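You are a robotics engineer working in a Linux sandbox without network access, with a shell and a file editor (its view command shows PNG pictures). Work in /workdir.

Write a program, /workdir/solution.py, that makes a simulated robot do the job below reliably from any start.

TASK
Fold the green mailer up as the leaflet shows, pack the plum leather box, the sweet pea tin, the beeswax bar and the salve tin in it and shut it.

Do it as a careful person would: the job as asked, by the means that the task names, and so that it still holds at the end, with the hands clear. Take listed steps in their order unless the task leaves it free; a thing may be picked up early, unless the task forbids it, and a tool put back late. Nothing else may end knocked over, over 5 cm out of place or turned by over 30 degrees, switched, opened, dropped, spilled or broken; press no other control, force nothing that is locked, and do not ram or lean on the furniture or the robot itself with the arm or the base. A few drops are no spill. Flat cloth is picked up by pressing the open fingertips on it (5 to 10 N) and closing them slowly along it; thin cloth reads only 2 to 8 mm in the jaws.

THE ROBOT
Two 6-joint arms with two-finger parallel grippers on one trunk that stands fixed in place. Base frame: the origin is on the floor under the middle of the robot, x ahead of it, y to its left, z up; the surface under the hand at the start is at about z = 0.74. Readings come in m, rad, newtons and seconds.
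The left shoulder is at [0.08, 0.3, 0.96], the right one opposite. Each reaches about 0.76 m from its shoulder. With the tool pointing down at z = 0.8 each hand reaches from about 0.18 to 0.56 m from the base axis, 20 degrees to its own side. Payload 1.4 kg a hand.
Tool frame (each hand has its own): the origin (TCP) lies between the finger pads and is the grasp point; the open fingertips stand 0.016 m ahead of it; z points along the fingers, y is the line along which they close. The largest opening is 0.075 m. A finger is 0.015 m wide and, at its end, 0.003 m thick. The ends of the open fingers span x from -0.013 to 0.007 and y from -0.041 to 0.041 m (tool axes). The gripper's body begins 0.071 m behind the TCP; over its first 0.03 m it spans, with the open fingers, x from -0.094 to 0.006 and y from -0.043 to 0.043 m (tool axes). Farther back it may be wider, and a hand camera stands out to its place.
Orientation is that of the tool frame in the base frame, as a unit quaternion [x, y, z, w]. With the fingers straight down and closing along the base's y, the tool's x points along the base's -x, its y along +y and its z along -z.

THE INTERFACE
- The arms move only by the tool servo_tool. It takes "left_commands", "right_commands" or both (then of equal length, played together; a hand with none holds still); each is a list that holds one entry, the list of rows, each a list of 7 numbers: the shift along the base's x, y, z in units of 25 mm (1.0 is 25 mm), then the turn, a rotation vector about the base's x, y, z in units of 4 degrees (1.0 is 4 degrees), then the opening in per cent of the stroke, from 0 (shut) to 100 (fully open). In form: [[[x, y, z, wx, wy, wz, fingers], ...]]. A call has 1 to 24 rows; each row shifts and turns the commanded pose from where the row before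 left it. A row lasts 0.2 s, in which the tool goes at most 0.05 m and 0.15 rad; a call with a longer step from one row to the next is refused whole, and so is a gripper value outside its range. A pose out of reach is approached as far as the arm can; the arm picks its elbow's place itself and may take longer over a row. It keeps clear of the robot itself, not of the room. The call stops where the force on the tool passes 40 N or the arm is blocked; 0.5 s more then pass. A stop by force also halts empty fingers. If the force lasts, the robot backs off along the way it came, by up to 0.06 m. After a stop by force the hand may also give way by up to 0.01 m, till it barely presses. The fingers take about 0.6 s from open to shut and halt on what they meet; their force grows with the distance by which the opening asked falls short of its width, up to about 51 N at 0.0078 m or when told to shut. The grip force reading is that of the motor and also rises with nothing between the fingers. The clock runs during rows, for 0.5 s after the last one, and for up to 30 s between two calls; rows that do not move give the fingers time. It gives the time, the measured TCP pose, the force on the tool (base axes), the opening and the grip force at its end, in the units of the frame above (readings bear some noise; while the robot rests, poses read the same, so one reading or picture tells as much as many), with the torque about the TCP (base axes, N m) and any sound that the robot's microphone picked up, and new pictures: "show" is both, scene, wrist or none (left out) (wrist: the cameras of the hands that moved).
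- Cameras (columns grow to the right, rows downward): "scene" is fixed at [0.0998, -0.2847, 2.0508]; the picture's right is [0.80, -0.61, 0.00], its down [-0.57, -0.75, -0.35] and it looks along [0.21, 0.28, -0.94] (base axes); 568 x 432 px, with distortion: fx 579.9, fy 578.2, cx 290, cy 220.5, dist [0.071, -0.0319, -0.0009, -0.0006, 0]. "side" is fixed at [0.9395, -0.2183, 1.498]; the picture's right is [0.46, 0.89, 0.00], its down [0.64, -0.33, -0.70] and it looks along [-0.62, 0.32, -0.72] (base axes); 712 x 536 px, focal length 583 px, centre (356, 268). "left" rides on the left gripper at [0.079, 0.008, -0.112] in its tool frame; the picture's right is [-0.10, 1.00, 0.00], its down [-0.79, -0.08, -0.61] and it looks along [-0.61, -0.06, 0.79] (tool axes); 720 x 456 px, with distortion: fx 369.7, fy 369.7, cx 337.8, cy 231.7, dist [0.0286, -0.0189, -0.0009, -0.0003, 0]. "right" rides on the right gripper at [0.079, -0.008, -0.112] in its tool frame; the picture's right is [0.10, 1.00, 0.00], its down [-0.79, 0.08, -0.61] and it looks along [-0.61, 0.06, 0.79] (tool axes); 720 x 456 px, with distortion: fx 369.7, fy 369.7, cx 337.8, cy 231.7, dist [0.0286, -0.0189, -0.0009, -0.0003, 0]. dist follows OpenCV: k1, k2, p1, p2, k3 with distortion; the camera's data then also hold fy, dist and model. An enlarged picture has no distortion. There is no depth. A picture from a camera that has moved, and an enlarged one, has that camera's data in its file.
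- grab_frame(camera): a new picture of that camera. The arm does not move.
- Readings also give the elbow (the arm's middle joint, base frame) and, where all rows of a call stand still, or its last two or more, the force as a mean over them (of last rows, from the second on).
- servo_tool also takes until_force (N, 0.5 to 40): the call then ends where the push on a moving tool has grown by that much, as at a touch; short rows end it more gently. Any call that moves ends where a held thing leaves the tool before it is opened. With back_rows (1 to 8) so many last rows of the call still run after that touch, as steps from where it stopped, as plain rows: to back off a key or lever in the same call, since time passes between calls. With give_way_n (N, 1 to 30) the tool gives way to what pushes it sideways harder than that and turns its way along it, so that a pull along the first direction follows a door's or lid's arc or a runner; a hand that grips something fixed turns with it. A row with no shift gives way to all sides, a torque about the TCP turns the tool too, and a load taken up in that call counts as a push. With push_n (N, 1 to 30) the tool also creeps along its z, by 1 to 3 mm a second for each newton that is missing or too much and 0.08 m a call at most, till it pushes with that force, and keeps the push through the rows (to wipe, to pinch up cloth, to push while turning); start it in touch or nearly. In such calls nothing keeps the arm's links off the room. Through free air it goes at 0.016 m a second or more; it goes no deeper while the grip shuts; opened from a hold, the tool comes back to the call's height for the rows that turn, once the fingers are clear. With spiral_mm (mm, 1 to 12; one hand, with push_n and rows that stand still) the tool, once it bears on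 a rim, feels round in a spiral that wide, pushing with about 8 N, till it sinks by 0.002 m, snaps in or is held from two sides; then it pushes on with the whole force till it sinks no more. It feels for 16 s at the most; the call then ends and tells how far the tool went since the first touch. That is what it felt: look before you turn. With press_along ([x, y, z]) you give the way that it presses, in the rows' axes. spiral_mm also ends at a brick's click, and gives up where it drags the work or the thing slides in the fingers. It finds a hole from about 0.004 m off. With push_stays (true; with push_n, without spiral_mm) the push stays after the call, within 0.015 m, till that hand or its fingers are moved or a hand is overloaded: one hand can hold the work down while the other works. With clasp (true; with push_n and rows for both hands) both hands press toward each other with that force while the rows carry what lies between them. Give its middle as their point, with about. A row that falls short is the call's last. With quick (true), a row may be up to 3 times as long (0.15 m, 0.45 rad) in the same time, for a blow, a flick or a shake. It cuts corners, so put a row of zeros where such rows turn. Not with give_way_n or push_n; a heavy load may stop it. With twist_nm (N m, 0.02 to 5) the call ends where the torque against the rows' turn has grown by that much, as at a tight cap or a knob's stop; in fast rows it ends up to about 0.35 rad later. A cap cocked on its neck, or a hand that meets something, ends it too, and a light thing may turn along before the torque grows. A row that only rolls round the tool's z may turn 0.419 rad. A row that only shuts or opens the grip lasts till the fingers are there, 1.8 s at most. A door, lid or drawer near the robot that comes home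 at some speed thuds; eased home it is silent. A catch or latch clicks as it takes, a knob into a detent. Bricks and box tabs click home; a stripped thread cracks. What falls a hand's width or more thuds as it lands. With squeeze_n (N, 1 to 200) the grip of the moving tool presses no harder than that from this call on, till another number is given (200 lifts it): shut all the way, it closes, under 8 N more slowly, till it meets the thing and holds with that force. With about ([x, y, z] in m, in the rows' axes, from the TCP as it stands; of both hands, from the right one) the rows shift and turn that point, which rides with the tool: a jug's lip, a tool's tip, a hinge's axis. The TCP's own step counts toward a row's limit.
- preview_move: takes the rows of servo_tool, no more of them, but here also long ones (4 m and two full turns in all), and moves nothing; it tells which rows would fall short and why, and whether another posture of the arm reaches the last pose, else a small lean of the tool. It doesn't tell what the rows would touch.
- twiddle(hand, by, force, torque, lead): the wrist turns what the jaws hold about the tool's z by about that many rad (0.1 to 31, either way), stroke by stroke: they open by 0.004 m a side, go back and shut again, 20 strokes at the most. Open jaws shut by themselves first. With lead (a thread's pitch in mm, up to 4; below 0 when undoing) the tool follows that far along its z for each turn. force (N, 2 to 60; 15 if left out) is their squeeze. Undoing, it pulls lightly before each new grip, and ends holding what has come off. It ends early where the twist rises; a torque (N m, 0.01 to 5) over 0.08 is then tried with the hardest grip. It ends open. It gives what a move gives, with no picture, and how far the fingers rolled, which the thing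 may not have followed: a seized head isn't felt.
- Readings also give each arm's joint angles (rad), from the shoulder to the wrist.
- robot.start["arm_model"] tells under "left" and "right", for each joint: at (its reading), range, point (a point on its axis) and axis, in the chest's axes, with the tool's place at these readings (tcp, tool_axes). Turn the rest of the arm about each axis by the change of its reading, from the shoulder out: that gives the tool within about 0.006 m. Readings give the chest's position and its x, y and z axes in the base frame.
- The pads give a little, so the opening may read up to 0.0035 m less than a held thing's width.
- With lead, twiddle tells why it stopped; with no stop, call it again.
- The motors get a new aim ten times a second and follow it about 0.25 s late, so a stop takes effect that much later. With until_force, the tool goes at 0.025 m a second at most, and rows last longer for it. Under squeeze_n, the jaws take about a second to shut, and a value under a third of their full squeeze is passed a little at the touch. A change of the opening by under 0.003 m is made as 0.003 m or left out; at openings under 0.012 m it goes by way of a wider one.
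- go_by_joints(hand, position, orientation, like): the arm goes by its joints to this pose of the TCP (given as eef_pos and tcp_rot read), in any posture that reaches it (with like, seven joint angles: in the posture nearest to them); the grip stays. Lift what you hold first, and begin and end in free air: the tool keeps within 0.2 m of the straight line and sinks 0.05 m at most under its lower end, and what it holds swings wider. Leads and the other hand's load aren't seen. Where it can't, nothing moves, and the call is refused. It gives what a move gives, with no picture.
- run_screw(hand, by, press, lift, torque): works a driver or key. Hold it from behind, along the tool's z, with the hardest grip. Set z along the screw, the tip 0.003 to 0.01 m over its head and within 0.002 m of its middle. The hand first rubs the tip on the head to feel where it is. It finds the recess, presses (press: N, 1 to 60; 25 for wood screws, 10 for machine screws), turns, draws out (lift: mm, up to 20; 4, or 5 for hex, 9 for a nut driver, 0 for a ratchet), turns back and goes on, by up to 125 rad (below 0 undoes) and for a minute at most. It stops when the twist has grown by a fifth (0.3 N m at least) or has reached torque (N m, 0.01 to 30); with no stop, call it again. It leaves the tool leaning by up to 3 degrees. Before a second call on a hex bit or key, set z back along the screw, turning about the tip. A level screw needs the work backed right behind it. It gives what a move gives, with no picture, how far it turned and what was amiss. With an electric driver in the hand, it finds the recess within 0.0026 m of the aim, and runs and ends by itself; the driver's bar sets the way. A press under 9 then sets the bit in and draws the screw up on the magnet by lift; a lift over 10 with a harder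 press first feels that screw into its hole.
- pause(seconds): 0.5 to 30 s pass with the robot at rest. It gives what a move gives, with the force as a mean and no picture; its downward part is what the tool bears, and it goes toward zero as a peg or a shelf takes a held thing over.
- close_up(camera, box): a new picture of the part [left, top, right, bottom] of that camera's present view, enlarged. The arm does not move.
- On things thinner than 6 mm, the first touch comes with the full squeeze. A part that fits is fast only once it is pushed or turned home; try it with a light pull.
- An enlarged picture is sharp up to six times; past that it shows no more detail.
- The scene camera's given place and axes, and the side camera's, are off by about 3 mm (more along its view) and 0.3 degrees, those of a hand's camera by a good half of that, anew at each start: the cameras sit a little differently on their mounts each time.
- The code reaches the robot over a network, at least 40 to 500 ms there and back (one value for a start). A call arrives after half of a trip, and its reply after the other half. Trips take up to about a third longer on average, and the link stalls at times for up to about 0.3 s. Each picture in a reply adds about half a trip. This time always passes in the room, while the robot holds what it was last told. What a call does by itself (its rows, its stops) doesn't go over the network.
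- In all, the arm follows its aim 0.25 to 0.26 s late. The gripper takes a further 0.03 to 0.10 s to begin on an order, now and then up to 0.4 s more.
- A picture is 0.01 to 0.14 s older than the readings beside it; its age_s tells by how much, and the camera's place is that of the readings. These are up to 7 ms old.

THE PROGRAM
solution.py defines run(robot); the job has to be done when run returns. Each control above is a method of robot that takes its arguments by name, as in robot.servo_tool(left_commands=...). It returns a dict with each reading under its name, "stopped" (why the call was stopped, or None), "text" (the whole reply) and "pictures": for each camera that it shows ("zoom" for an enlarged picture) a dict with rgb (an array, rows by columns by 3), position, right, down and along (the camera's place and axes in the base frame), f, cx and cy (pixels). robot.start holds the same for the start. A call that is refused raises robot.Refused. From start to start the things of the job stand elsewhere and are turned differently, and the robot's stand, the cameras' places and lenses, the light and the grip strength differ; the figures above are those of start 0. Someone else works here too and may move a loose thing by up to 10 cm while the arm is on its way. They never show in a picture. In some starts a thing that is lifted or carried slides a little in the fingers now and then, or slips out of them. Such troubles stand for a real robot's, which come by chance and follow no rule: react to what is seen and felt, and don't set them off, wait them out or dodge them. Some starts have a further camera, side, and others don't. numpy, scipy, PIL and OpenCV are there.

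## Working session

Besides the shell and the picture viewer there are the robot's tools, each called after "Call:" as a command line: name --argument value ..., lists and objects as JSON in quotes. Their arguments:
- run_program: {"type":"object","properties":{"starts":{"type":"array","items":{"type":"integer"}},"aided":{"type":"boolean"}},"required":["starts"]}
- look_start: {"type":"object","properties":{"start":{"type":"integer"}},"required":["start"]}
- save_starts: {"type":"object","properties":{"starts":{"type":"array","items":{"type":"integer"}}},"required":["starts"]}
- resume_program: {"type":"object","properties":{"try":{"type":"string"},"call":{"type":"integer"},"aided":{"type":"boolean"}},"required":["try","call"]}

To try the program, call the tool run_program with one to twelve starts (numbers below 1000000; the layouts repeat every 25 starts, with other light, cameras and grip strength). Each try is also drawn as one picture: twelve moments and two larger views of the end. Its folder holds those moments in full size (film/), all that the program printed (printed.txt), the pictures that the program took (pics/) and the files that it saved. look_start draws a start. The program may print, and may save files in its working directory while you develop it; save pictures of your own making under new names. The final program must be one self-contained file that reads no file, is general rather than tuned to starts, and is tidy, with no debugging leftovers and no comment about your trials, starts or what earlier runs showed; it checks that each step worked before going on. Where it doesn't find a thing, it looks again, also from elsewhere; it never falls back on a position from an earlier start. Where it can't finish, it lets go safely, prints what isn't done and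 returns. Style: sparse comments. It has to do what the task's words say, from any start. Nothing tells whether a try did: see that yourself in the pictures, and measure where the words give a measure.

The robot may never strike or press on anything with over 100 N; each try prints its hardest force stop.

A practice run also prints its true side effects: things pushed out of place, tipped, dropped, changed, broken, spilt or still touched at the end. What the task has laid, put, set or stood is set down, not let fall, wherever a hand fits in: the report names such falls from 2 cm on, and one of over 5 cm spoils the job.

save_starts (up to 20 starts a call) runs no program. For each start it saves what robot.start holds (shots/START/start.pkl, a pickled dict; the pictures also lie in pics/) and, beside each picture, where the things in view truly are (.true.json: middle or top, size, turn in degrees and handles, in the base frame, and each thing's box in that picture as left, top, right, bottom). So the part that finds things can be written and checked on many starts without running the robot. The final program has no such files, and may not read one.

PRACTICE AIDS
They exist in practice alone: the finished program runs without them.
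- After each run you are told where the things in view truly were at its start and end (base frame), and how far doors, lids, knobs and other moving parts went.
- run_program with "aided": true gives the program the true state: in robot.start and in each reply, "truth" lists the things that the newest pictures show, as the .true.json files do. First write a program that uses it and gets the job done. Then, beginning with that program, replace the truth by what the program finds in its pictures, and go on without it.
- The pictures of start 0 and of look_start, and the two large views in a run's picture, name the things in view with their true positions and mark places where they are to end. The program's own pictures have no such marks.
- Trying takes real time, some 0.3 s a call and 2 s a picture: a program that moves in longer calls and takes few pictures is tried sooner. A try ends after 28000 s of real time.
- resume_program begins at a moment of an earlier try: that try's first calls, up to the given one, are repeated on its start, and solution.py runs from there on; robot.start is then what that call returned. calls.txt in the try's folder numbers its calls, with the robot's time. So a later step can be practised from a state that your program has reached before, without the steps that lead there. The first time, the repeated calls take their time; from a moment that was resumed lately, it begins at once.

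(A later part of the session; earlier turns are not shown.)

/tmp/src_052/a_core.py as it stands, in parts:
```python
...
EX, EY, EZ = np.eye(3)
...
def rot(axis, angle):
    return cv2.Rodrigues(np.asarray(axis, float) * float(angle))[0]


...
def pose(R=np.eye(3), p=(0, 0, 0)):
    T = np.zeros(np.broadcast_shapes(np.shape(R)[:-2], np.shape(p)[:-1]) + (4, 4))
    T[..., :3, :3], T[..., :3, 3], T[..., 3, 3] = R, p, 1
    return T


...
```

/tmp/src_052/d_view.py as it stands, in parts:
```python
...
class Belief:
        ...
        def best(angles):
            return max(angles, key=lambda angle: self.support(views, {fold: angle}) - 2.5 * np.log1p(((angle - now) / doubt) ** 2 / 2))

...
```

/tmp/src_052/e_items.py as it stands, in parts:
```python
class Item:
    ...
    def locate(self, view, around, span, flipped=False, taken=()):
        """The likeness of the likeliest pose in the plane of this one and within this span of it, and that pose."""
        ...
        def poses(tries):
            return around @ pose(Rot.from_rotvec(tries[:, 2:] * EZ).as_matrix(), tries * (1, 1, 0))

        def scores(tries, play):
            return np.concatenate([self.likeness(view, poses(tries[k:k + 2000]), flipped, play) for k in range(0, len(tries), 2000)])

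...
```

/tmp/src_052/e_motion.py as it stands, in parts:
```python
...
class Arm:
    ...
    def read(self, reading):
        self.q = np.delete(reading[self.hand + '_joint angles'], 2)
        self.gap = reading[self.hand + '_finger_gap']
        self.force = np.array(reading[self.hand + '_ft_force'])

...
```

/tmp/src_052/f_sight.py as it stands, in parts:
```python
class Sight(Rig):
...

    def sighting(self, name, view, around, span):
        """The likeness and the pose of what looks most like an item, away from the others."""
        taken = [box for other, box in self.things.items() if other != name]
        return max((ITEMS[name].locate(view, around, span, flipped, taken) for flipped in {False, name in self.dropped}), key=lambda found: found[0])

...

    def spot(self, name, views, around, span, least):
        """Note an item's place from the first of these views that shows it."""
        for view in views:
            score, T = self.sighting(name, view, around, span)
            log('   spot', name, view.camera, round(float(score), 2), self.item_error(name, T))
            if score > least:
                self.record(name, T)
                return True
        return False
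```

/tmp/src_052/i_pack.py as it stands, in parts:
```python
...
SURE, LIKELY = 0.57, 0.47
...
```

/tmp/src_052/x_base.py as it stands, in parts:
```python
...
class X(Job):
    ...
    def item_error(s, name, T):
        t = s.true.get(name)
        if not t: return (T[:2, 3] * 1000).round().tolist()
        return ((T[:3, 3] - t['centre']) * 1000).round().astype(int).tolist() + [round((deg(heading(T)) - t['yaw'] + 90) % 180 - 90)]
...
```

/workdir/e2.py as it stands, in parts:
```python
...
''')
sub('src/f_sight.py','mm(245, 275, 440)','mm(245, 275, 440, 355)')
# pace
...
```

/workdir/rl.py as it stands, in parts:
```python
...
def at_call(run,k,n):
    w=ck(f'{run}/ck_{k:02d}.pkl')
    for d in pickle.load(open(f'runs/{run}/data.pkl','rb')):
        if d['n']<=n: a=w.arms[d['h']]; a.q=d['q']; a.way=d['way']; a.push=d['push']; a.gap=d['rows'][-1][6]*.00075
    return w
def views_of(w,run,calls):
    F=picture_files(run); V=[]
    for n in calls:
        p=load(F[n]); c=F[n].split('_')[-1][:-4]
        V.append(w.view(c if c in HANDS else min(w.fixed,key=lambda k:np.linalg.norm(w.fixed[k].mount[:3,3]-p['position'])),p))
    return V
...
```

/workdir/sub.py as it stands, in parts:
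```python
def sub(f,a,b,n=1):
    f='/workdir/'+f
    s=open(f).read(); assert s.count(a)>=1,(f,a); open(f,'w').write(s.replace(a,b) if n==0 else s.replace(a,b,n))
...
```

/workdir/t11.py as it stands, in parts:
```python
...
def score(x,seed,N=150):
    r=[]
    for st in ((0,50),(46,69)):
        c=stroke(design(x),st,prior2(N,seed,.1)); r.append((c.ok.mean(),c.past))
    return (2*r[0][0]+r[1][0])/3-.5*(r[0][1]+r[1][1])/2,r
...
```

```bash
cd /workdir; cut -c1-200 runs/052_start322/log.txt | sed -n '/STEP .* pack item 1 of 4 1/,/STEP .* fold the tuck/p' | grep -v -E 'CHECKPOINT|LOOK' | head -120; cat src/i_pack.py
```

```text
STEP 17 pack item 1 of 4 1 place [ 0.408 -0.    -0.256] right side
260 436s r [24, -106, 16] e[2, -1, 1] F[-2, -2, 3] g9  
261 436s r [22, -106, 15] e[1, -1, 1] F[-2, -1, 2] g33  
262 438s r [21, -105, 91] e[-1, -1, 1] F[0, 1, -3] g33  
   carry right plum leather box 7 (0, 0) 30 0 5 2
263 443s r [-31, -397, 56] e[-3, -1, -3] F[0, 1, 2] g69  
   spot plum leather box right 0.63 [-1, 2, 0, 0]
265 445s r [-21, -404, 27] e[-4, 1, -4] F[-4, 2, 2] g69  
266 446s r [-16, -406, 32] e[1, -1, 0] F[0, -1, -2] g69  
267 448s r [-7, -412, 5] e[-2, 0, -2] F[-2, 1, 2] g69  
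268 451s r [-6, -412, 5] e[-1, 0, -2] F[-2, 1, 2] g44  
269 453s r [-8, -412, 56] e[-3, 0, -1] F[-1, 0, -1] g44  
270 458s r [-15, -57, 103] e[-3, 0, -6] F[0, 1, 1] g44  
276 468s r [-4, -61, 36] e[-4, -1, -4] F[0, 1, 2] g44  
277 469s r [-4, -61, 39] e[-3, -1, -1] F[0, 1, -4] g44  
278 470s r [-2, -60, 39] e[-1, 0, -2] F[-4, -2, 1] g44  
279 472s r [2, -64, 18] e[-1, -2, 4] F[-3, -2, 8] g44  
280 476s r [-13, -58, 109] e[-2, -1, 0] F[0, -2, -2] g53  
STEP 18 pack item 2 of 4 1 place [ 0.407 -0.006  0.313] None None
   carry left beeswax bar 5 (0, 0) 25 0 4 2
281 480s l [-66, 304, 59] e[-4, -1, -1] F[-1, -1, 3] g54 r [-101, -294, 174] e[-3, 0, 1] F[3, 1, 1] g41  
   spot beeswax bar left 0.7 [-2, 1, 0, 0]
283 481s l [-56, 311, 30] e[-3, 0, -2] F[0, 0, 4] g54  
284 482s l [-55, 313, 30] e[-1, 2, -1] F[0, 0, -2] g54  
285 484s l [-46, 317, 6] e[-3, 0, 0] F[-4, -1, 2] g54  
286 487s l [-46, 317, 5] e[-2, 0, -1] F[-3, 0, 2] g30  
287 489s l [-44, 318, 56] e[-1, 1, -1] F[0, 0, -3] g30  
288 493s l [-12, 64, 104] e[-2, 1, -2] F[-4, 4, 0] g30  
290 496s l [-5, 66, 36] e[-4, 0, -2] F[1, -1, 2] g30  
291 497s l [-2, 68, 36] e[-1, 2, -1] F[3, -3, -2] g30  
292 499s l [0, 72, 9] e[-2, 4, -3] F[-1, -2, 4] g30  
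293 502s l [-10, 61, 108] e[0, -2, 2] F[0, 1, -2] g37  
STEP 19 pack item 3 of 4 1 place [ 0.406 -0.006  0.403] None None
   carry right salve tin 3 (285, 0) 45 0 0 0
294 508s l [-96, 306, 175] e[-2, -1, 1] F[3, -1, 1] g41 r [99, -344, 46] e[-2, 1, -4] F[-6, -1, 2] g72  
   spot salve tin right 0.61 [1, 0, 0, -2]
296 510s r [104, -369, 26] e[-2, 0, -2] F[1, 0, 2] g72  
297 511s r [104, -370, 27] e[-1, 0, -1] F[0, 1, -3] g72  
298 513s r [111, -387, 8] e[0, 2, -1] F[-3, 0, 2] g72  
299 516s r [111, -387, 6] e[0, 2, -2] F[-2, 0, 2] g46  
300 518s r [109, -387, 58] e[-2, 1, 0] F[-1, 1, -2] g46  
301 524s r [-17, 9, 130] e[-31, 2, 24] F[0, 0, 2] g46  
302 526s r [10, 5, 101] e[-4, -2, -5] F[-4, -4, 1] g46  
304 528s r [25, 4, 31] e[-4, -3, -7] F[-1, 0, 1] g46  
305 530s r [26, 2, 34] e[-3, -4, -4] F[-1, -1, -3] g46  
306 530s r [29, 6, 37] e[0, -1, 0] F[0, 1, -4] g46  
307 533s r [33, 6, 9] e[-2, -1, -2] F[-3, -3, 5] g46  
308 536s r [12, 9, 108] e[-1, 2, 2] F[0, -2, -3] g56  
STEP 20 pack item 4 of 4 1 place [ 0.406 -0.006  0.482] None None
   carry left sweet pea tin 45 (90, 0) 25 44 0 0
   carry left sweet pea tin 46 (90, 0) 25 44 0 1
   carry left sweet pea tin 1 (360, 0) 15 0 0 1
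309 541s l [168, 240, 62] e[-1, 0, -2] F[-9, 1, 0] g66 r [-102, -293, 175] e[-4, 0, 1] F[0, 1, -2] g40  
   spot sweet pea tin left 0.55 [4, 3, 0, -1]
311 543s l [177, 238, 30] e[-1, 1, -3] F[-6, 1, 1] g66  
312 544s l [184, 232, 5] e[-1, -2, 0] F[-9, 1, 1] g66  
313 548s l [186, 231, 6] e[1, -3, 1] F[-5, 1, 2] g42  
314 549s l [186, 231, 58] e[1, -3, 3] F[0, 0, -2] g42  
315 552s l [-7, 276, 101] e[-2, -3, 1] F[4, -1, 0] g42  
316 555s l [-5, 273, 30] e[-3, -1, -1] F[1, 1, 2] g42  
317 556s l [-4, 273, 30] e[-2, 0, -2] F[5, -1, -2] g42  
318 558s l [-4, 271, 8] e[-3, -1, 3] F[-1, 1, 7] g42  
319 561s l [-7, 278, 101] e[-1, 0, 1] F[-1, -1, -3] g50  
STEP 21 pack item 4 of 4 2 place [ 0.406 -0.006  0.482] None None
   carry left sweet pea tin 1 (90, 0) 20 0 0 0
320 565s l [-22, 263, 62] e[-3, -1, 0] F[3, -1, 0] g74  
   spot sweet pea tin left 0.6 [3, 15, 0, 90]
TROUBLE Failure('the sweet pea tin has moved') 
STEP 22 pack item 4 of 4 3 place [ 0.406 -0.005  0.332] None None
   carry left sweet pea tin 2 (90, 0) 20 0 0 0
326 572s l [-15, 306, 61] e[0, 1, -1] F[-4, -1, 0] g74  
   spot sweet pea tin left 0.62 [1, 2, 0, 0]
TROUBLE Failure('the sweet pea tin has moved') 
STEP 23 pack item 4 of 4 4 place [ 0.406 -0.005  0.29 ] None None
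   carry left sweet pea tin 1 (90, 0) 20 0 0 0
332 579s l [-26, 267, 62] e[-3, 0, 0] F[4, 0, -1] g74  
   spot sweet pea tin left 0.58 [3, 15, 0, 90]
TROUBLE Failure('the sweet pea tin has moved') 
STEP 24 pack item 4 of 4 5 place [ 0.406 -0.005  0.328] None None
   carry left sweet pea tin 2 (90, 0) 20 0 0 0
338 585s l [-16, 307, 60] e[-1, 1, -2] F[-5, -2, 0] g74  
   spot sweet pea tin left 0.64 [2, 1, 0, 0]
TROUBLE Failure('the sweet pea tin has moved') 
STEP 25 pack item 4 of 4 6 place [ 0.406 -0.005  0.28 ] None None
   carry left sweet pea tin 1 (90, 0) 20 0 0 0
344 591s l [-26, 266, 62] e[-2, -1, 0] F[5, -1, 0] g74  
   spot sweet pea tin left 0.56 [3, 5, 0, 0]
346 593s l [-16, 276, 30] e[-4, 0, -2] F[-2, 0, 1] g74  
347 594s l [-14, 276, 30] e[-2, 0, -1] F[-3, 0, 1] g74  
348 596s l [-8, 282, 4] e[-4, 0, -1] F[-4, 0, 2] g74  
349 598s l [-6, 281, 4] e[-2, 0, -1] F[-3, 0, 1] g60  
350 600s l [-5, 282, 55] e[-1, 0, 0] F[-1, -1, -3] g60  
351 606s l [-38, 10, 99] e[-3, 3, -4] F[-1, 1, 1] g60  
353 608s l [-32, 10, 31] e[-6, 2, -4] F[0, 0, 2] g60  
354 610s l [-28, 9, 33] e[-1, 2, -2] F[-5, 4, 0] g60  
355 611s l [-26, 7, 34] e[1, 0, -1] F[-4, 4, 2] g60  
356 613s l [-25, 12, 5] e[-2, 5, -3] F[0, -2, 4] g60  
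357 616s l [-34, 5, 103] e[-1, -2, 0] F[1, 2, -2] g68  
STEP 26 check the contents 1 place [ 0.405 -0.004  0.231] None None
358 621s l [-95, 303, 172] e[-1, -1, -2] F[4, -1, 1] g40  
   spot plum leather box scene -0.36 [4, -38, 4, -61]
   spot plum leather box side 0.69 [-1, 6, 4, 0]
   spot beeswax bar scene 0.0 [-3, -4, 3, 0]
   spot beeswax bar side 0.0 [-3, -4, 3, 0]
   spot beeswax bar left 0.0 [-3, -4, 3, 0]
   spot beeswax bar right 0.0 [-3, -4, 3, 0]
   spot salve tin scene 0.0 [5, 1, 0, -3]
   spot salve tin side 0.14 [0, 3, 0, -3]
   spot salve tin left 0.43 [5, 0, 0, -3]
   spot salve tin right 0.49 [5, 5, 0, -3]
   spot sweet pea tin scene 0.06 [26, -32, 0, 33]
   spot sweet pea tin side 0.21 [18, 3, 0, -66]
   spot sweet pea tin left 0.27 [4, 1, 0, 0]
   spot sweet pea tin right 0.33 [-5, -7, 0, -86]
   spot beeswax bar scene 0.0 [42, -66, -3, 0]
   spot beeswax bar side 0.0 [42, -66, -3, 0]
   spot beeswax bar scene 0.06 [202, -510, -3, 40]
   spot beeswax bar side 0.0 [42, -66, -3, 0]
   spot beeswax bar scene 0.0 [42, -66, -3, 0]
   spot beeswax bar side 0.0 [42, -66, -3, 0]


LATTICE = np.array(list(product(steps(-1, 1, 0.7), (-1, 0, 1), (-1, 1))))
LEANS = np.arange(0, 56, 5)
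GRASPS = np.array([by_tip(rot(EY, -a) @ DOWN, mm(0, 0, -5 + 7 * np.cos(a) + 6 * np.sin(a)), mm(0, 0, 9)) for a in rad(LEANS)])
CARRY = 14
SURE, LIKELY = 0.57, 0.47
BOX_PLACE = pose(p=(0.41, 0, TABLE_Z))
BUILT = {'floor': BOX_PLACE, **{name: 90 for name in FOLDS if 'lid' not in PANELS[name].chain}}
# What the blank sweeps when it is dragged, and where the fingers pry at it: middle x, half length, half width.
SWEPT, PRYING = ((0, 68, 250), (-100, 34, 167), (85, 18, 167)), ((0, 40, 270), (-96, 22, 195))


class Packer(Lid):
    """Finding the items, picking them up and setting them down."""

    def tiles(self):
        parts = [((x, y, TABLE_Z), (0.15, 0.2)) for x, y in product((0.32, 0.58), (0.32, -0.32))] + [((0.43, 0, TABLE_Z), (0.24, 0.13))]
        return [view for part in parts for view in self.zooms(*part)]

    def vantages(self):
        """Sets of views of the table, with the free hands in one place after another."""
        yield self.tiles()
        for x, y, turn in ((0.31, 0.3, 63), (0.42, 0.2, 0), (0.3, 0.42, 20), (0.4, 0.16, 100)):
            with suppress(Failure):
                self.arrange({hand: Aim(pose(rot(EZ, -s * rad(turn)) @ DOWN, (x, s * y, 0.96)), SPAN) for hand, s in SIDE.items() if not self.grips(hand)})
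            yield [self.grab(hand) for hand in HANDS] + self.tiles()

    def seek(self, views=()):
        """Search the table for the items whose places are not known."""
        best = {name: [(0, None)] for name in ITEMS if name not in self.things}
        for views in chain([views], self.vantages()):
            for name in [name for name in best if name not in self.things and views]:
                around = pose(p=(0.45, 0, TABLE_Z + ITEMS[name].half[2]))
                score, T = max((self.sighting(name, view, around, (0.3, 0.53)) for view in views), key=itemgetter(0))
                found = [(score, T)]
                if 0.3 < score < SURE + 0.05:
                    found += [self.sighting(name, view, T, 0.02) for view in self.zooms(T[:3, 3], 0.06)]
                log('   seek', name, [(round(float(score), 2), self.item_error(name, T)) for score, T in found])
                best[name] = [max(best[name] + found, key=itemgetter(0))]
                if best[name][0][0] > SURE:
                    self.record(name, best[name][0][1])
            if len(self.things) == len(ITEMS):
                return
        for name, ((score, T),) in best.items():
            if score > LIKELY:
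                self.record(name, T)

    def crowding(self, points, goal):
        """How far these points lie from the blank's way to the goal, and from where the fingers will pry at it."""
        places = [(between(self.belief.M, goal, share), SWEPT) for share in steps(0, 1, 0.25)] + [(goal, PRYING)]
        return np.min([box_distance(points, M @ pose(p=mm(x, 0, 0)), mm(*half, 200)) for M, zones in places for x, *half in zones], 0)

    def plan_carry(self, hand, name, targets, turns, swings=(0,)):
        """The best grasp with which an item gets to one of the targets: pairs of a pose, y along the jaws, and its drawback."""
        item, space = ITEMS[name], self.room(hand, None, [name], True)
        width = max(map(item.width, turns))

        def costs(gap, *poses):
            return sum(space.cost(hand, T.reshape(-1, 4, 4), min(gap, STROKE)).reshape(T.shape[:2]) for T in poses)

        options = list(product(turns, swings))
        picks = np.array([self.things[name][0] @ pose(rot(EZ, rad(turn + swing))) @ GRASPS for turn, swing in options])
        taking = costs(width + 0.022, picks, picks @ pose(p=-0.06 * EZ), pose(p=0.05 * EZ) @ picks) + [[(swing / 5) ** 2] for _, swing in options]
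        places = np.array([T @ GRASPS for T, _ in targets])
        above = pose(p=0.095 * EZ - 0.03 * places[..., :3, 2] * (1, 1, 0)) @ places
        setting = costs(width + 0.008, places, above) + [[dislike] for _, dislike in targets]
        total = taking[:, None] + setting + (LEANS / 30) ** 2 + np.abs(self.belief.links(hand, picks)[:, None] - self.belief.links(hand, above)).max(-1)
        i, j, lean = np.unravel_index(total.argmin(), total.shape)
        log('   carry', hand, name, round(total.min()), options[i], LEANS[lean], round(taking[i, lean]), round(setting[j, lean]), j)
        if total.min() < TIGHT:
            turn, swing = options[i]
            plan = Plan(total.min(), hand, Aim(picks[i, lean] @ pose(p=-0.06 * EZ), min(item.width(turn) + 0.024, STROKE)), [above[j, lean], places[j, lean]])
            plan.pick, plan.grasp = (pose(rot(EZ, rad(turn + a))) @ GRASPS[lean] for a in (swing, 0))
            plan.width, plan.boxed = item.width(turn), False
            return plan

    def plan_pack(self, hand, name):
        item, targets = ITEMS[name], []
        half = np.array([item.width(item.turns[0] + 90), item.width(item.turns[0]), 2 * item.half[2]]) / 2
        for swing, pitch, tilt in product((0, -7, 7), (0, -9, 9), (0, 5, 10) if abs(item.place[1]) > 0.03 else (0,)):
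            R = rot(EX, np.sign(item.place[1]) * rad(tilt)) @ rot(EY, rad(pitch)) @ rot(EZ, rad(swing))
            targets.append((self.belief.M @ pose(R, item.place + (CARD + np.abs(R[2]) @ half) * EZ), (swing / 3) ** 2 + (pitch / 3) ** 2 + (tilt / 6) ** 2))
        plan = self.plan_carry(hand, name, targets, item.turns, (0,) if item.round else (0, -8, 8))
        if plan:
            plan.boxed = True
        return plan

    def plan_fetch(self, hand, name, goal=None):
        """A way to bring an item to a free spot from which it can be packed: beside the box, or clear of the blank's way to a goal."""
        item, s = ITEMS[name], SIDE[hand]
        spots = np.array([(x, self.home[1] + s * y, TABLE_Z + item.half[2])
                          for x in steps(max(self.edge + 0.05, 0.28), 0.6, 0.02) for y in steps(0.08, 0.33 - 0.02 * s, 0.02)])
        room = np.min([box_distance(spots, *box) for box in self.space(None, [name]).boxes], 0)
        clear = box_distance(spots, self.belief.M, mm(100, 170, 200)) > 0 if goal is None else self.crowding(spots, goal) > 0.048
        spots = spots[clear & (room > 0.058)]
        if not len(spots):
            return None
        ready = np.concatenate([pose(rot(EZ, rad(turn)), spots) for turn in range(-60, 61, 30)])
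        later, gap = self.room(hand, None if goal is None else BUILT, [name], True), min(item.width(item.turns[0]) + 0.022, STROKE)
        tight = sum(later.cost(hand, ready @ GRASPS[5] @ pose(p=-back * EZ), gap, 0.004) for back in (0, 0.06))
        dislikes = np.minimum(tight, 200 if goal is None else 30) + (np.linalg.norm(ready[:, :2, 3] - (0.4, 0.27 * s), axis=1) / 0.05) ** 2
        plans = []
        for offsets in ((0,), (90, -90)):
            turns = [turn + offsets[0] for turn in item.turns]
            if item.width(turns[0]) < 0.065 and not (item.round and plans):
                targets = [(ready[k] @ pose(rot(EZ, rad(offset))), dislikes[k]) for k in np.argsort(dislikes)[:24:2] for offset in offsets]
                plans.append(self.plan_carry(hand, name, targets, turns, (0,) if item.round else (0, -9, 9, -18, 18)))
        return cheapest(plans, 0)

    def refind(self, name, hand):
        """Look for an item round its last place, from the hand that hovers there."""
        T, view = self.things[name][0], self.grab(hand)
        self.tries['see the ' + name] += 1
        if not (self.spot(name, chain([view], self.zooms(T[:3, 3], 0.15)), T, 0.13, LIKELY)
                or self.spot(name, [view], T, 0.008, 0.52 - 0.12 * self.tries['see the ' + name])):
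            del self.things[name]
            raise Failure(f'the {name} is not where it was')
        shift, turn = distance(T, self.things[name][0])
        if shift > 0.014 or turn > rad(12) and not ITEMS[name].round:
            raise Failure(f'the {name} has moved')

    def carry(self, plan, name):
        hand, arm, item = plan.hand, self.arms[plan.hand], ITEMS[name]
        self.alone(hand, plan.entry)
        self.refind(name, hand)
        T = self.things[name][0] @ plan.pick
        self.move({hand: [Aim(T @ pose(p=-0.028 * EZ))]}, 0.012)
        self.settle([hand], 0.003)
        self.move({hand: [Aim(T)]}, 0.008)
        self.move({hand: [Aim(T, 0)]}, rest=1, squeeze_n=CARRY)
        if abs(arm.gap + 0.001 - plan.width) > 0.005:
            self.move({hand: [Aim(T, plan.entry.gap, rows=3), Aim(T @ pose(p=-0.06 * EZ))]}, 0.015)
            raise Failure(f'the grip missed the {name}')
        del self.things[name]
        self.dropped.add(name)
        before, (above, place) = self.belief.M, plan.path
        self.move({hand: [Aim(shifted(T, 0.01 * EZ), rows=2), Aim(shifted(T, 0.05 * EZ))]}, 0.015, carrying=True)
        self.cargo[hand] = apply(inv(plan.grasp), LATTICE * item.half)
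        try:
            self.arrange({hand: Aim(above, 0)})
            if plan.boxed:
                self.glance(hand)
                above, place = (self.belief.M @ inv(before) @ T for T in plan.path)
                if distance(above, plan.path[0])[0] > 0.012:
                    self.arrange({hand: Aim(above, 0)})
        except Failure:
            if arm.gap > plan.width - 0.008:
                self.arrange({hand: Aim(shifted(T, 0.05 * EZ), 0)})
                self.set_down(plan, name, shifted(T, 0.05 * EZ), T)
            raise
        self.set_down(plan, name, above, place)

    def set_down(self, plan, name, above, place):
        hand = plan.hand
        self.cargo.clear()
        self.move({hand: [Aim(between(above, place, 0.1), rows=2), Aim(between(above, place, 0.72))]}, 0.012, carrying=True)
        self.settle([hand], 0.0025)
        if self.arms[hand].gap < plan.width - 0.008:
            raise Failure(f'the {name} has slipped out')
        self.move({hand: [Aim(shifted(place, 0.004 * EZ)), Aim(place, push=-1.5 * EZ, rows=2)]}, 0.006)
        self.move({hand: [Aim(place, plan.width + 0.008), Aim(place, rows=4), Aim(between(above, place, 0.7), rows=3), Aim(above)]}, 0.018)
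        T = place @ inv(plan.grasp)
        self.record(name, pose(rot(EZ, heading(T)), T[:3, 3]))
        self.dropped.discard(name)
```

```bash
cd /workdir; cat src/e_items.py; python3 pp.py 052_start322 2 600 321 327 333 345 | cut -c1-100; grep -h 'spot' runs/05[012]*/log.txt | grep -E ' (left|right) 0\.[4-9]' | awk '{s=$0; gsub(/[\[\],]/,""); a=$(NF); if(a<0)a=-a; x=$(NF-3); y=$(NF-2); if ((a>15 && $0 !~ /salve/) || x*x+y*y>100) print s}' | head -30
```

```text
class Item:
    """Size, tones of the top and the sides, the place in the box, and the turns of the jaws with which it is put there."""

    def __init__(self, size, top, side, place, turns):
        self.half, self.place, self.turns, self.round = mm(*size) / 2, mm(*place, 0), turns, size[0] == size[1]
        self.top, self.side = np.float32(top), np.float32(side)
        a, b, h = self.half
        if self.round:
            normals = np.array([rot(EZ, turn) @ EX for turn in rad(np.arange(0, 360, 18))])
            rim = a * normals + h * EZ
        else:
            half = [((x, b, h), EY) for x in np.linspace(-0.8, 0.8, 6) * a] + [((a, y, h), EX) for y in np.linspace(-0.7, 0.7, 4) * b]
            rim, normals = (np.r_[part, np.multiply(part, (-1, -1, 1))] for part in zip(*half))
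        self.rim, self.normals = np.float32(rim), np.float32(normals)

    def width(self, turn):
        return 2 * self.half[int(turn % 180 == 0)]

    def likeness(self, view, poses, flipped, play):
        """How much of the picture's variation round each pose the item's faces explain, up to 1."""
        T = np.float32(inv(view.T) @ poses).transpose(0, 2, 1)
        blur = np.clip(T[:, 3:, 2:3] * float(1.5 / view.f[0]), 0.0012, 0.004)
        near = np.maximum(blur, play)
        rim, out, down = self.rim @ T[:, :3, :3] + T[:, 3:, :3], self.normals @ T[:, :3, :3], -2 * float(self.half[2]) * T[:, 2:3, :3]
        front = -(rim * out).sum(-1) / np.linalg.norm(rim, axis=-1)
        inset, top = (0, self.side) if flipped else (0.003 * self.round, self.top)
        foot = np.where(front[..., None] > 0, rim + down, rim - inset * out)
        wide = np.clip(front * 0.007 / blur[:, 0], 0, 1)
        faces = (([rim - (inset + depth) * out for depth in (near, 0.0055, 0.008)], 1, top, (-0.8, 0.3)),
                 ([rim + share * down for share in (0.4, 0.7)], np.minimum(2 * wide, 1), np.tile(wide, 2)[..., None] * self.side, (-0.5, 0.5)),
                 ([foot + depth * out for depth in (near, 0.007)], 1, None, None))
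        tones, weights, errors, unseen = [], [], [], 0
        for rings, weight, want, light in faces:
            X = np.concatenate(rings, 1)
            uv = view.pixels(X)
            tone, seen = view.sample(view.tone, uv), view.shows(uv, True) & (X[..., 2] > 0.03)
            weight = np.tile(weight * np.ones_like(front), len(rings))
            w, unseen = weight * seen, unseen + (weight * ~seen).sum(1)
            want = mean(tone, w) if want is None else lit(want, mean(tone - want, w), light, view.camera in HANDS)
            tones.append(tone)
            weights.append(w)
            errors.append(unlike(tone, want))
        tone, w, error = (np.concatenate(part, 1) for part in (tones, weights, errors))
        total = unlike(tone, mean(tone, w))
        return (w * (total - error)).sum(1) / ((w * total).sum(1) + 1.5 + 0.2 * unseen)

    def locate(self, view, around, span, flipped=False, taken=()):
        """The likeness of the likeliest pose in the plane of this one and within this span of it, and that pose."""
        grid = np.stack(np.meshgrid(*(steps(-half, half, 0.007) for half in np.broadcast_to(span, 2))), -1)
        X = apply(around, np.dstack([grid, np.full(grid.shape[:2], self.half[2])]))
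        uv = view.project(X)
        seen = view.shows(uv, True) & (view.depth(X) > 0.05)
        for T, half in taken:
            seen &= box_distance(X, T, half) > 0.012
        tone = view.sample(view.tone, uv)
        near = unlike(cv2.blur(tone, (2, 2)) * (0.4, 1, 1), self.top * (0.4, 0.9, 0.9)) < 0.25
        busy = (cv2.blur(tone ** 2, (9, 9)) - cv2.blur(tone, (9, 9)) ** 2) @ TONE_WEIGHTS > 0.007
        grid = grid[seen & (near | flipped) & (busy | (len(grid) < 12))]
        tries = np.array([(x, y, turn) for x, y in grid for turn in rad([0] if self.round else np.arange(-80, 90, 20))])
        if not len(tries):
            return 0, around

        def poses(tries):
            return around @ pose(Rot.from_rotvec(tries[:, 2:] * EZ).as_matrix(), tries * (1, 1, 0))

        def scores(tries, play):
            return np.concatenate([self.likeness(view, poses(tries[k:k + 2000]), flipped, play) for k in range(0, len(tries), 2000)])

        score, best = scores(tries, 0.004), []
        for _ in range(8):
            best.append(tries[score.argmax()].copy())
            score[(np.linalg.norm(tries[:, :2] - best[-1][:2], axis=1) < 0.016) & (np.cos(2 * (tries[:, 2] - best[-1][2])) > 0)] = -9
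        best, moves = np.array(best), np.array(list(product((0, -1, 1), repeat=3))) * (1, 1, 30 * (not self.round))
        for step in (0.004, 0.003, 0.002, 0.0014, 0.001, 0.0006, 0.0004):
            tries = best[:, None] + step * moves
            score = scores(tries.reshape(-1, 3), step).reshape(len(best), -1)
            best = tries[np.arange(len(best)), score.argmax(1)]
        return score.max(), poses(best)[score.max(1).argmax()]


def mean(values, weights):
    return (weights[:, None] @ values) / (weights.sum(1)[:, None, None] + 1e-6)


def lit(tone, change, light, sheen):
    """A tone as light and sheen can alter it toward this change."""
    colour = tone * np.float32([0, 1, 1])
    fade = np.clip((change * colour).sum(-1, keepdims=True) / ((colour ** 2).sum(-1, keepdims=True) + 0.01), -0.4 * sheen, 0)
    return tone + np.clip(change, *light) * np.float32(EX) + fade * colour


def unlike(a, b):
    square = (a - b) ** 2 @ TONE_WEIGHTS
    return square / (1 + square / 0.8)


TONE_WEIGHTS = np.float32([1, 9, 3])
ITEMS = {
    'plum leather box': Item((70, 45, 18), (0.36, 0, 0), (-1.05, 0.32, -0.14), (0, -61), (0, 180)),
    'beeswax bar': Item((70, 30, 17), (0.13, 0.11, 0.76), (-0.55, 0.27, 0.83), (0, 67), (0, 180)),
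    'salve tin': Item((48, 48, 18), (-0.07, 0.3, 0.8), (-0.52, 0.04, 0.11), (30, 7), range(0, 360, 15)),
    'sweet pea tin': Item((60, 42, 17), (0.45, -0.02, -0.03), (-0.95, 0.75, 0.5), (-26, 7), (90, 270))}
217 217 ['runs/052_start322/pics/361_left.png', 'runs/052_start322/pics/367_left.png', 'runs/052_sta
   spot salve tin right 0.45 [39, 35, 0, -68]
   spot sweet pea tin left 0.6 [2, 13, 0, 89]
   spot beeswax bar right 0.63 [-3, -13, 0, 1]
   spot sweet pea tin left 0.57 [7, 9, 0, 90]
   spot salve tin right 0.44 [120, -20, 0, -77]
   spot sweet pea tin right 0.42 [-5, -5, 0, -86]
   spot salve tin right 0.42 [-55, -105, 0, -41]
   spot sweet pea tin left 0.55 [10, 9, 0, 90]
   spot beeswax bar left 0.62 [-9, 5, 0, -1]
   spot salve tin right 0.45 [112, -63, 0, 2]
   spot beeswax bar right 0.62 [-6, -14, 0, 1]
   spot salve tin right 0.5 [-10, -1, 0, 35]
   spot sweet pea tin left 0.61 [-10, -2, 0, -6]
   spot sweet pea tin right 0.42 [-12, -3, 0, -81]
   spot sweet pea tin left 0.6 [3, 15, 0, 90]
   spot sweet pea tin left 0.58 [3, 15, 0, 90]
   spot salve tin right 0.47 [114, -23, 0, -77]
```

View /workdir/pics/a.png

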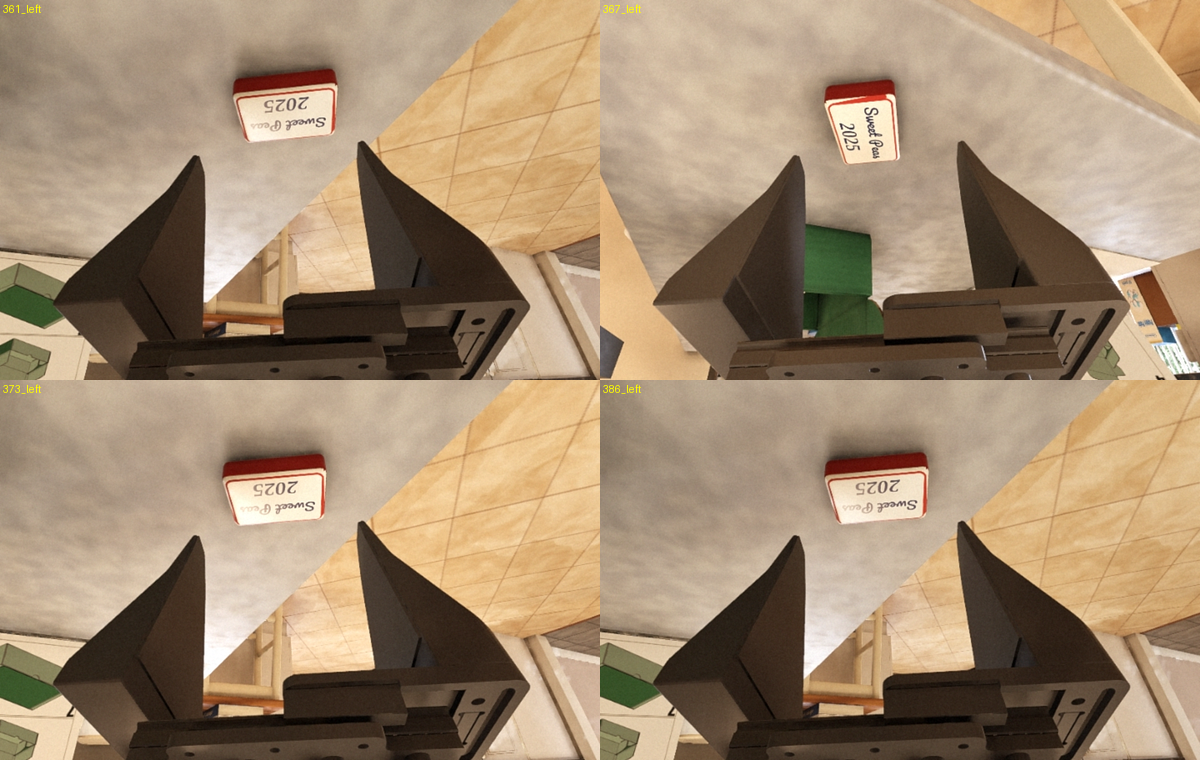

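```bash
cd /workdir; export OMP_NUM_THREADS=1; python3 - <<'E'
from sub import *
I='src/e_items.py'; F='src/f_sight.py'; P='src/i_pack.py'
sub(I,'''    def locate(self, view, around, span, flipped=False, taken=()):
        """The likeness of the likeliest pose in the plane of this one and within this span of it, and that pose."""''','''    def locate(self, view, around, span, flipped=False, taken=(), trust=0.0):
        """The likeness of the likeliest pose in the plane of this one and within this span of it, and that pose.

        Poses that are turned another way must be better by the trust in this one."""''')
sub(I,"""        score, best = scores(tries, 0.004), []
        for _ in range(8):""","""        score, best = scores(tries, 0.004), [np.zeros(3)] * bool(trust)
        for _ in range(8):""")
sub(I,"""        return score.max(), poses(best)[score.max(1).argmax()]""","""        k = np.argmax(score.max(1) + trust * (np.cos(2 * best[:, 2]) > 0.9))
        return score[k].max(), poses(best)[k]""")
sub(F,"def sighting(self, name, view, around, span):","def sighting(self, name, view, around, span, trust=0.0):")
sub(F,"span, flipped, taken) for flipped in {False, name in self.dropped}), key=lambda found: found[0])","span, flipped, taken, trust) for flipped in {False, name in self.dropped}), key=itemgetter(0))")
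sub(F,"def spot(self, name, views, around, span, least):","def spot(self, name, views, around, span, least, trust=0.0):")
sub(F,"self.sighting(name, view, around, span)\n            log","self.sighting(name, view, around, span, trust)\n            log")
sub(P,"T, 0.13, LIKELY)\n","T, 0.13, LIKELY, 0.08)\n")
E
cat > v6.py <<'E'
from rl import *
import re
for f in sorted(glob.glob(sys.argv[1])):
    run=f.split('/')[1]; L=open(f).read().split('\n'); k=None
    for i,l in enumerate(L):
        if l.startswith('STEP'): k=int(l.split()[1]); step=l
        m=re.match(r'   spot (sweet pea tin|plum leather box) (left|right) (\S+) \[(.*)\]',l)
        if m and L[i-1][0].isdigit() and ('pack item' in step or 'aside' in step):
            n=int(L[i-1].split()[0]); name=m[1]; e=eval(m[4])
            w=at_call(run,k,n); v,=views_of(w,run,[n+1])
            T=w.things[name][0]
            s0,T0=w.sighting(name,v,T,.13,1.0)
            s1,T1=w.sighting(name,v,T0@pose(rot(EZ,np.pi/2)),.13,1.0)
            s2,T2=w.sighting(name,v,T,.13,.08)
            print(run,k,name[:5],m[3],e,'| expected %.2f'%s0,w.item_error(name,T0),'turned %.2f'%s1,'| new %.2f'%s2,w.item_error(name,T2),flush=True)
E
(timeout 500 python3 v6.py 'runs/051*/log.txt' > dry_a.txt 2>&1 &); timeout 500 python3 v6.py 'runs/052*/log.txt'; sleep 5; cat dry_a.txt
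```

```text
052_start305 14 plum  0.57 (0, 3, 0, 0) | expected 0.57 [0, 3, 0, 0] turned 0.22 | new 0.57 [0, 3, 0, 0]
052_start308 21 plum  0.36 (-2, 3, 0, 0) | expected 0.36 [-2, 3, 0, 0] turned 0.01 | new 0.36 [-2, 3, 0, 0]
052_start308 24 sweet 0.68 (0, -1, 0, 0) | expected 0.68 [0, -1, 0, 0] turned 0.53 | new 0.68 [0, -1, 0, 0]
052_start309 18 plum  0.65 (-5, 2, 0, 0) | expected 0.65 [-6, 3, 0, 0] turned 0.27 | new 0.65 [-6, 3, 0, 0]
052_start309 21 sweet 0.62 (1, -1, 0, 0) | expected 0.62 [1, -1, 0, 0] turned 0.57 | new 0.62 [1, -1, 0, 0]
052_start311 21 plum  0.64 (-5, 0, 0, 0) | expected 0.64 [-5, 0, 0, 0] turned 0.33 | new 0.64 [-5, 0, 0, 0]
052_start311 24 sweet 0.56 (-3, -1, 0, 0) | expected 0.56 [-3, -1, 0, 0] turned 0.34 | new 0.56 [-3, -1, 0, 0]
052_start313 19 plum  0.71 (1, -1, 0, 0) | expected 0.71 [-60, -8, 0, 2] turned 0.31 | new 0.71 [-60, -8, 0, 2]
052_start313 20 plum  0.63 (1, -2, 0, 1) | expected 0.63 [1, -2, 0, 1] turned 0.23 | new 0.63 [1, -2, 0, 1]
052_start313 23 sweet 0.64 (-4, -2, 0, 0) | expected 0.64 [-4, -2, 0, 0] turned 0.56 | new 0.64 [-4, -2, 0, 0]
052_start317 18 plum  0.26 (-2, 3, 0, -1) | expected 0.26 [-2, 3, 0, -1] turned 0.08 | new 0.26 [-2, 3, 0, -1]
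052_start317 20 plum  0.68 (-3, 4, 0, 1) | expected 0.68 [-3, 4, 0, 1] turned 0.28 | new 0.68 [-3, 4, 0, 1]
052_start317 23 sweet 0.57 (-7, 0, 0, -9) | expected 0.57 [42, -23, 0, -7] turned 0.51 | new 0.57 [42, -23, 0, -7]
052_start317 24 sweet 0.61 (-10, -2, 0, -6) | expected 0.61 [-10, -2, 0, -6] turned 0.57 | new 0.61 [-10, -2, 0, -6]
052_start317 25 sweet 0.64 (-5, 2, 0, 0) | expected 0.64 [-5, 2, 0, 0] turned 0.41 | new 0.64 [-5, 2, 0, 0]
052_start317 26 sweet 0.64 (-3, 3, 0, 0) | expected 0.64 [-3, 3, 0, 0] turned 0.44 | new 0.64 [-3, 3, 0, 0]
052_start321 20 plum  0.71 (-5, 4, 0, 0) | expected 0.71 [-5, 4, 0, 0] turned 0.30 | new 0.71 [-5, 4, 0, 0]
052_start321 23 sweet 0.43 (-6, 8, 0, 1) | expected 0.43 [-6, 8, 0, 1] turned 0.40 | new 0.43 [-6, 8, 0, 1]
052_start321 25 sweet 0.58 (-2, 2, 0, 0) | expected 0.58 [-2, 2, 0, 0] turned 0.50 | new 0.58 [-2, 2, 0, 0]
052_start322 17 plum  0.63 (-1, 2, 0, 0) | expected 0.63 [-1, 2, 0, 0] turned 0.38 | new 0.63 [-1, 2, 0, 0]
052_start322 20 sweet 0.55 (4, 3, 0, -1) | expected 0.55 [4, 3, 0, -1] turned 0.35 | new 0.55 [4, 3, 0, -1]
052_start322 21 sweet 0.6 (3, 15, 0, 90) | expected 0.63 [1, 1, 0, 0] turned 0.60 | new 0.63 [1, 1, 0, 0]
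052_start322 22 sweet 0.62 (1, 2, 0, 0) | expected 0.45 [2, 9, 0, 90] turned 0.62 | new 0.62 [1, 2, 0, 0]
052_start322 23 sweet 0.58 (3, 15, 0, 90) | expected 0.56 [3, 5, 0, 0] turned 0.52 | new 0.56 [3, 5, 0, 0]
052_start322 24 sweet 0.64 (2, 1, 0, 0) | expected 0.45 [2, 10, 0, 90] turned 0.63 | new 0.64 [2, 1, 0, 0]
052_start322 25 sweet 0.56 (3, 5, 0, 0) | expected 0.56 [3, 5, 0, 0] turned 0.57 | new 0.56 [3, 5, 0, 0]
052_start323 24 plum  0.72 (-6, 1, 0, 1) | expected 0.72 [-6, 1, 0, 1] turned 0.37 | new 0.72 [-6, 1, 0, 1]
052_start323 26 sweet 0.63 (-1, 0, 0, 0) | expected 0.63 [-1, 0, 0, 0] turned 0.54 | new 0.63 [-1, 0, 0, 0]
051_start302 18 plum  0.62 (1, 4, 0, 0) | expected 0.62 [1, 4, 0, 0] turned 0.30 | new 0.62 [1, 4, 0, 0]
051_start302 21 sweet 0.61 (0, 0, 0, 0) | expected 0.61 [0, 0, 0, 0] turned 0.55 | new 0.61 [0, 0, 0, 0]
051_start303 28 sweet 0.64 (3, 3, 0, 1) | expected 0.65 [4, 3, 0, 0] turned 0.46 | new 0.65 [4, 3, 0, 0]
051_start303 29 plum  0.71 (4, 3, 0, 0) | expected 0.72 [4, 3, 0, 0] turned 0.26 | new 0.72 [4, 3, 0, 0]
051_start303 30 plum  0.67 (6, 3, 0, 1) | expected 0.67 [6, 3, 0, 1] turned 0.35 | new 0.67 [6, 3, 0, 1]
051_start306 18 plum  0.67 (-2, 1, 0, 1) | expected 0.67 [-2, 1, 0, 1] turned 0.37 | new 0.67 [-2, 1, 0, 1]
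051_start306 21 sweet 0.62 (-3, 1, 0, 0) | expected 0.62 [-3, 1, 0, 0] turned 0.43 | new 0.62 [-3, 1, 0, 0]
051_start307 20 plum  0.63 (-1, 0, 0, -1) | expected 0.63 [-1, 0, 0, -1] turned 0.35 | new 0.63 [-1, 0, 0, -1]
051_start307 22 sweet 0.55 (10, 9, 0, 90) | expected 0.62 [1, 0, 0, 0] turned 0.50 | new 0.62 [1, 0, 0, 0]
051_start307 23 sweet 0.59 (3, -2, 0, 1) | expected 0.41 [9, -9, 0, 85] turned 0.60 | new 0.59 [3, -2, 0, 1]
051_start307 24 sweet 0.62 (1, -2, 0, 0) | expected 0.62 [1, -2, 0, 0] turned 0.54 | new 0.62 [1, -2, 0, 0]
051_start314 19 plum  0.63 (1, -2, 0, 0) | expected 0.69 [-2, -4, 0, 1] turned 0.37 | new 0.69 [-2, -4, 0, 1]
051_start314 20 sweet 0.54 (-2, -5, 0, 1) | expected 0.55 [-2, -5, 0, 1] turned 0.49 | new 0.55 [-2, -5, 0, 1]
051_start316 2 plum  0.71 (-1, 2, 0, 1) | expected 0.71 [-1, 2, 0, 1] turned 0.31 | new 0.71 [-1, 2, 0, 1]
051_start316 19 plum  0.71 (-1, 3, 0, 1) | expected 0.71 [-1, 3, 0, 1] turned 0.35 | new 0.71 [-1, 3, 0, 1]
051_start316 22 sweet 0.61 (2, 1, 0, 0) | expected 0.61 [2, 1, 0, 0] turned 0.50 | new 0.61 [2, 1, 0, 0]
051_start318 19 plum  0.76 (-4, 4, 0, 0) | expected 0.76 [-4, 4, 0, 0] turned 0.27 | new 0.76 [-4, 4, 0, 0]
051_start318 21 sweet 0.63 (-8, -1, 0, -1) | expected 0.63 [-8, -1, 0, -1] turned 0.53 | new 0.63 [-8, -1, 0, -1]
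051_start319 17 plum  0.71 (-1, 1, 0, 1) | expected 0.71 [-10, 68, 0, 0] turned 0.47 | new 0.71 [-10, 68, 0, 0]
051_start319 18 plum  0.56 (0, 2, 0, 1) | expected 0.56 [0, 2, 0, 1] turned 0.33 | new 0.56 [0, 2, 0, 1]
051_start319 20 sweet 0.52 (-3, 5, 0, 0) | expected 0.58 [-3, 2, 0, 0] turned 0.47 | new 0.58 [-3, 2, 0, 0]
051_start319 21 sweet 0.66 (0, 2, 0, 0) | expected 0.66 [0, 2, 0, 0] turned 0.46 | new 0.66 [0, 2, 0, 0]
```

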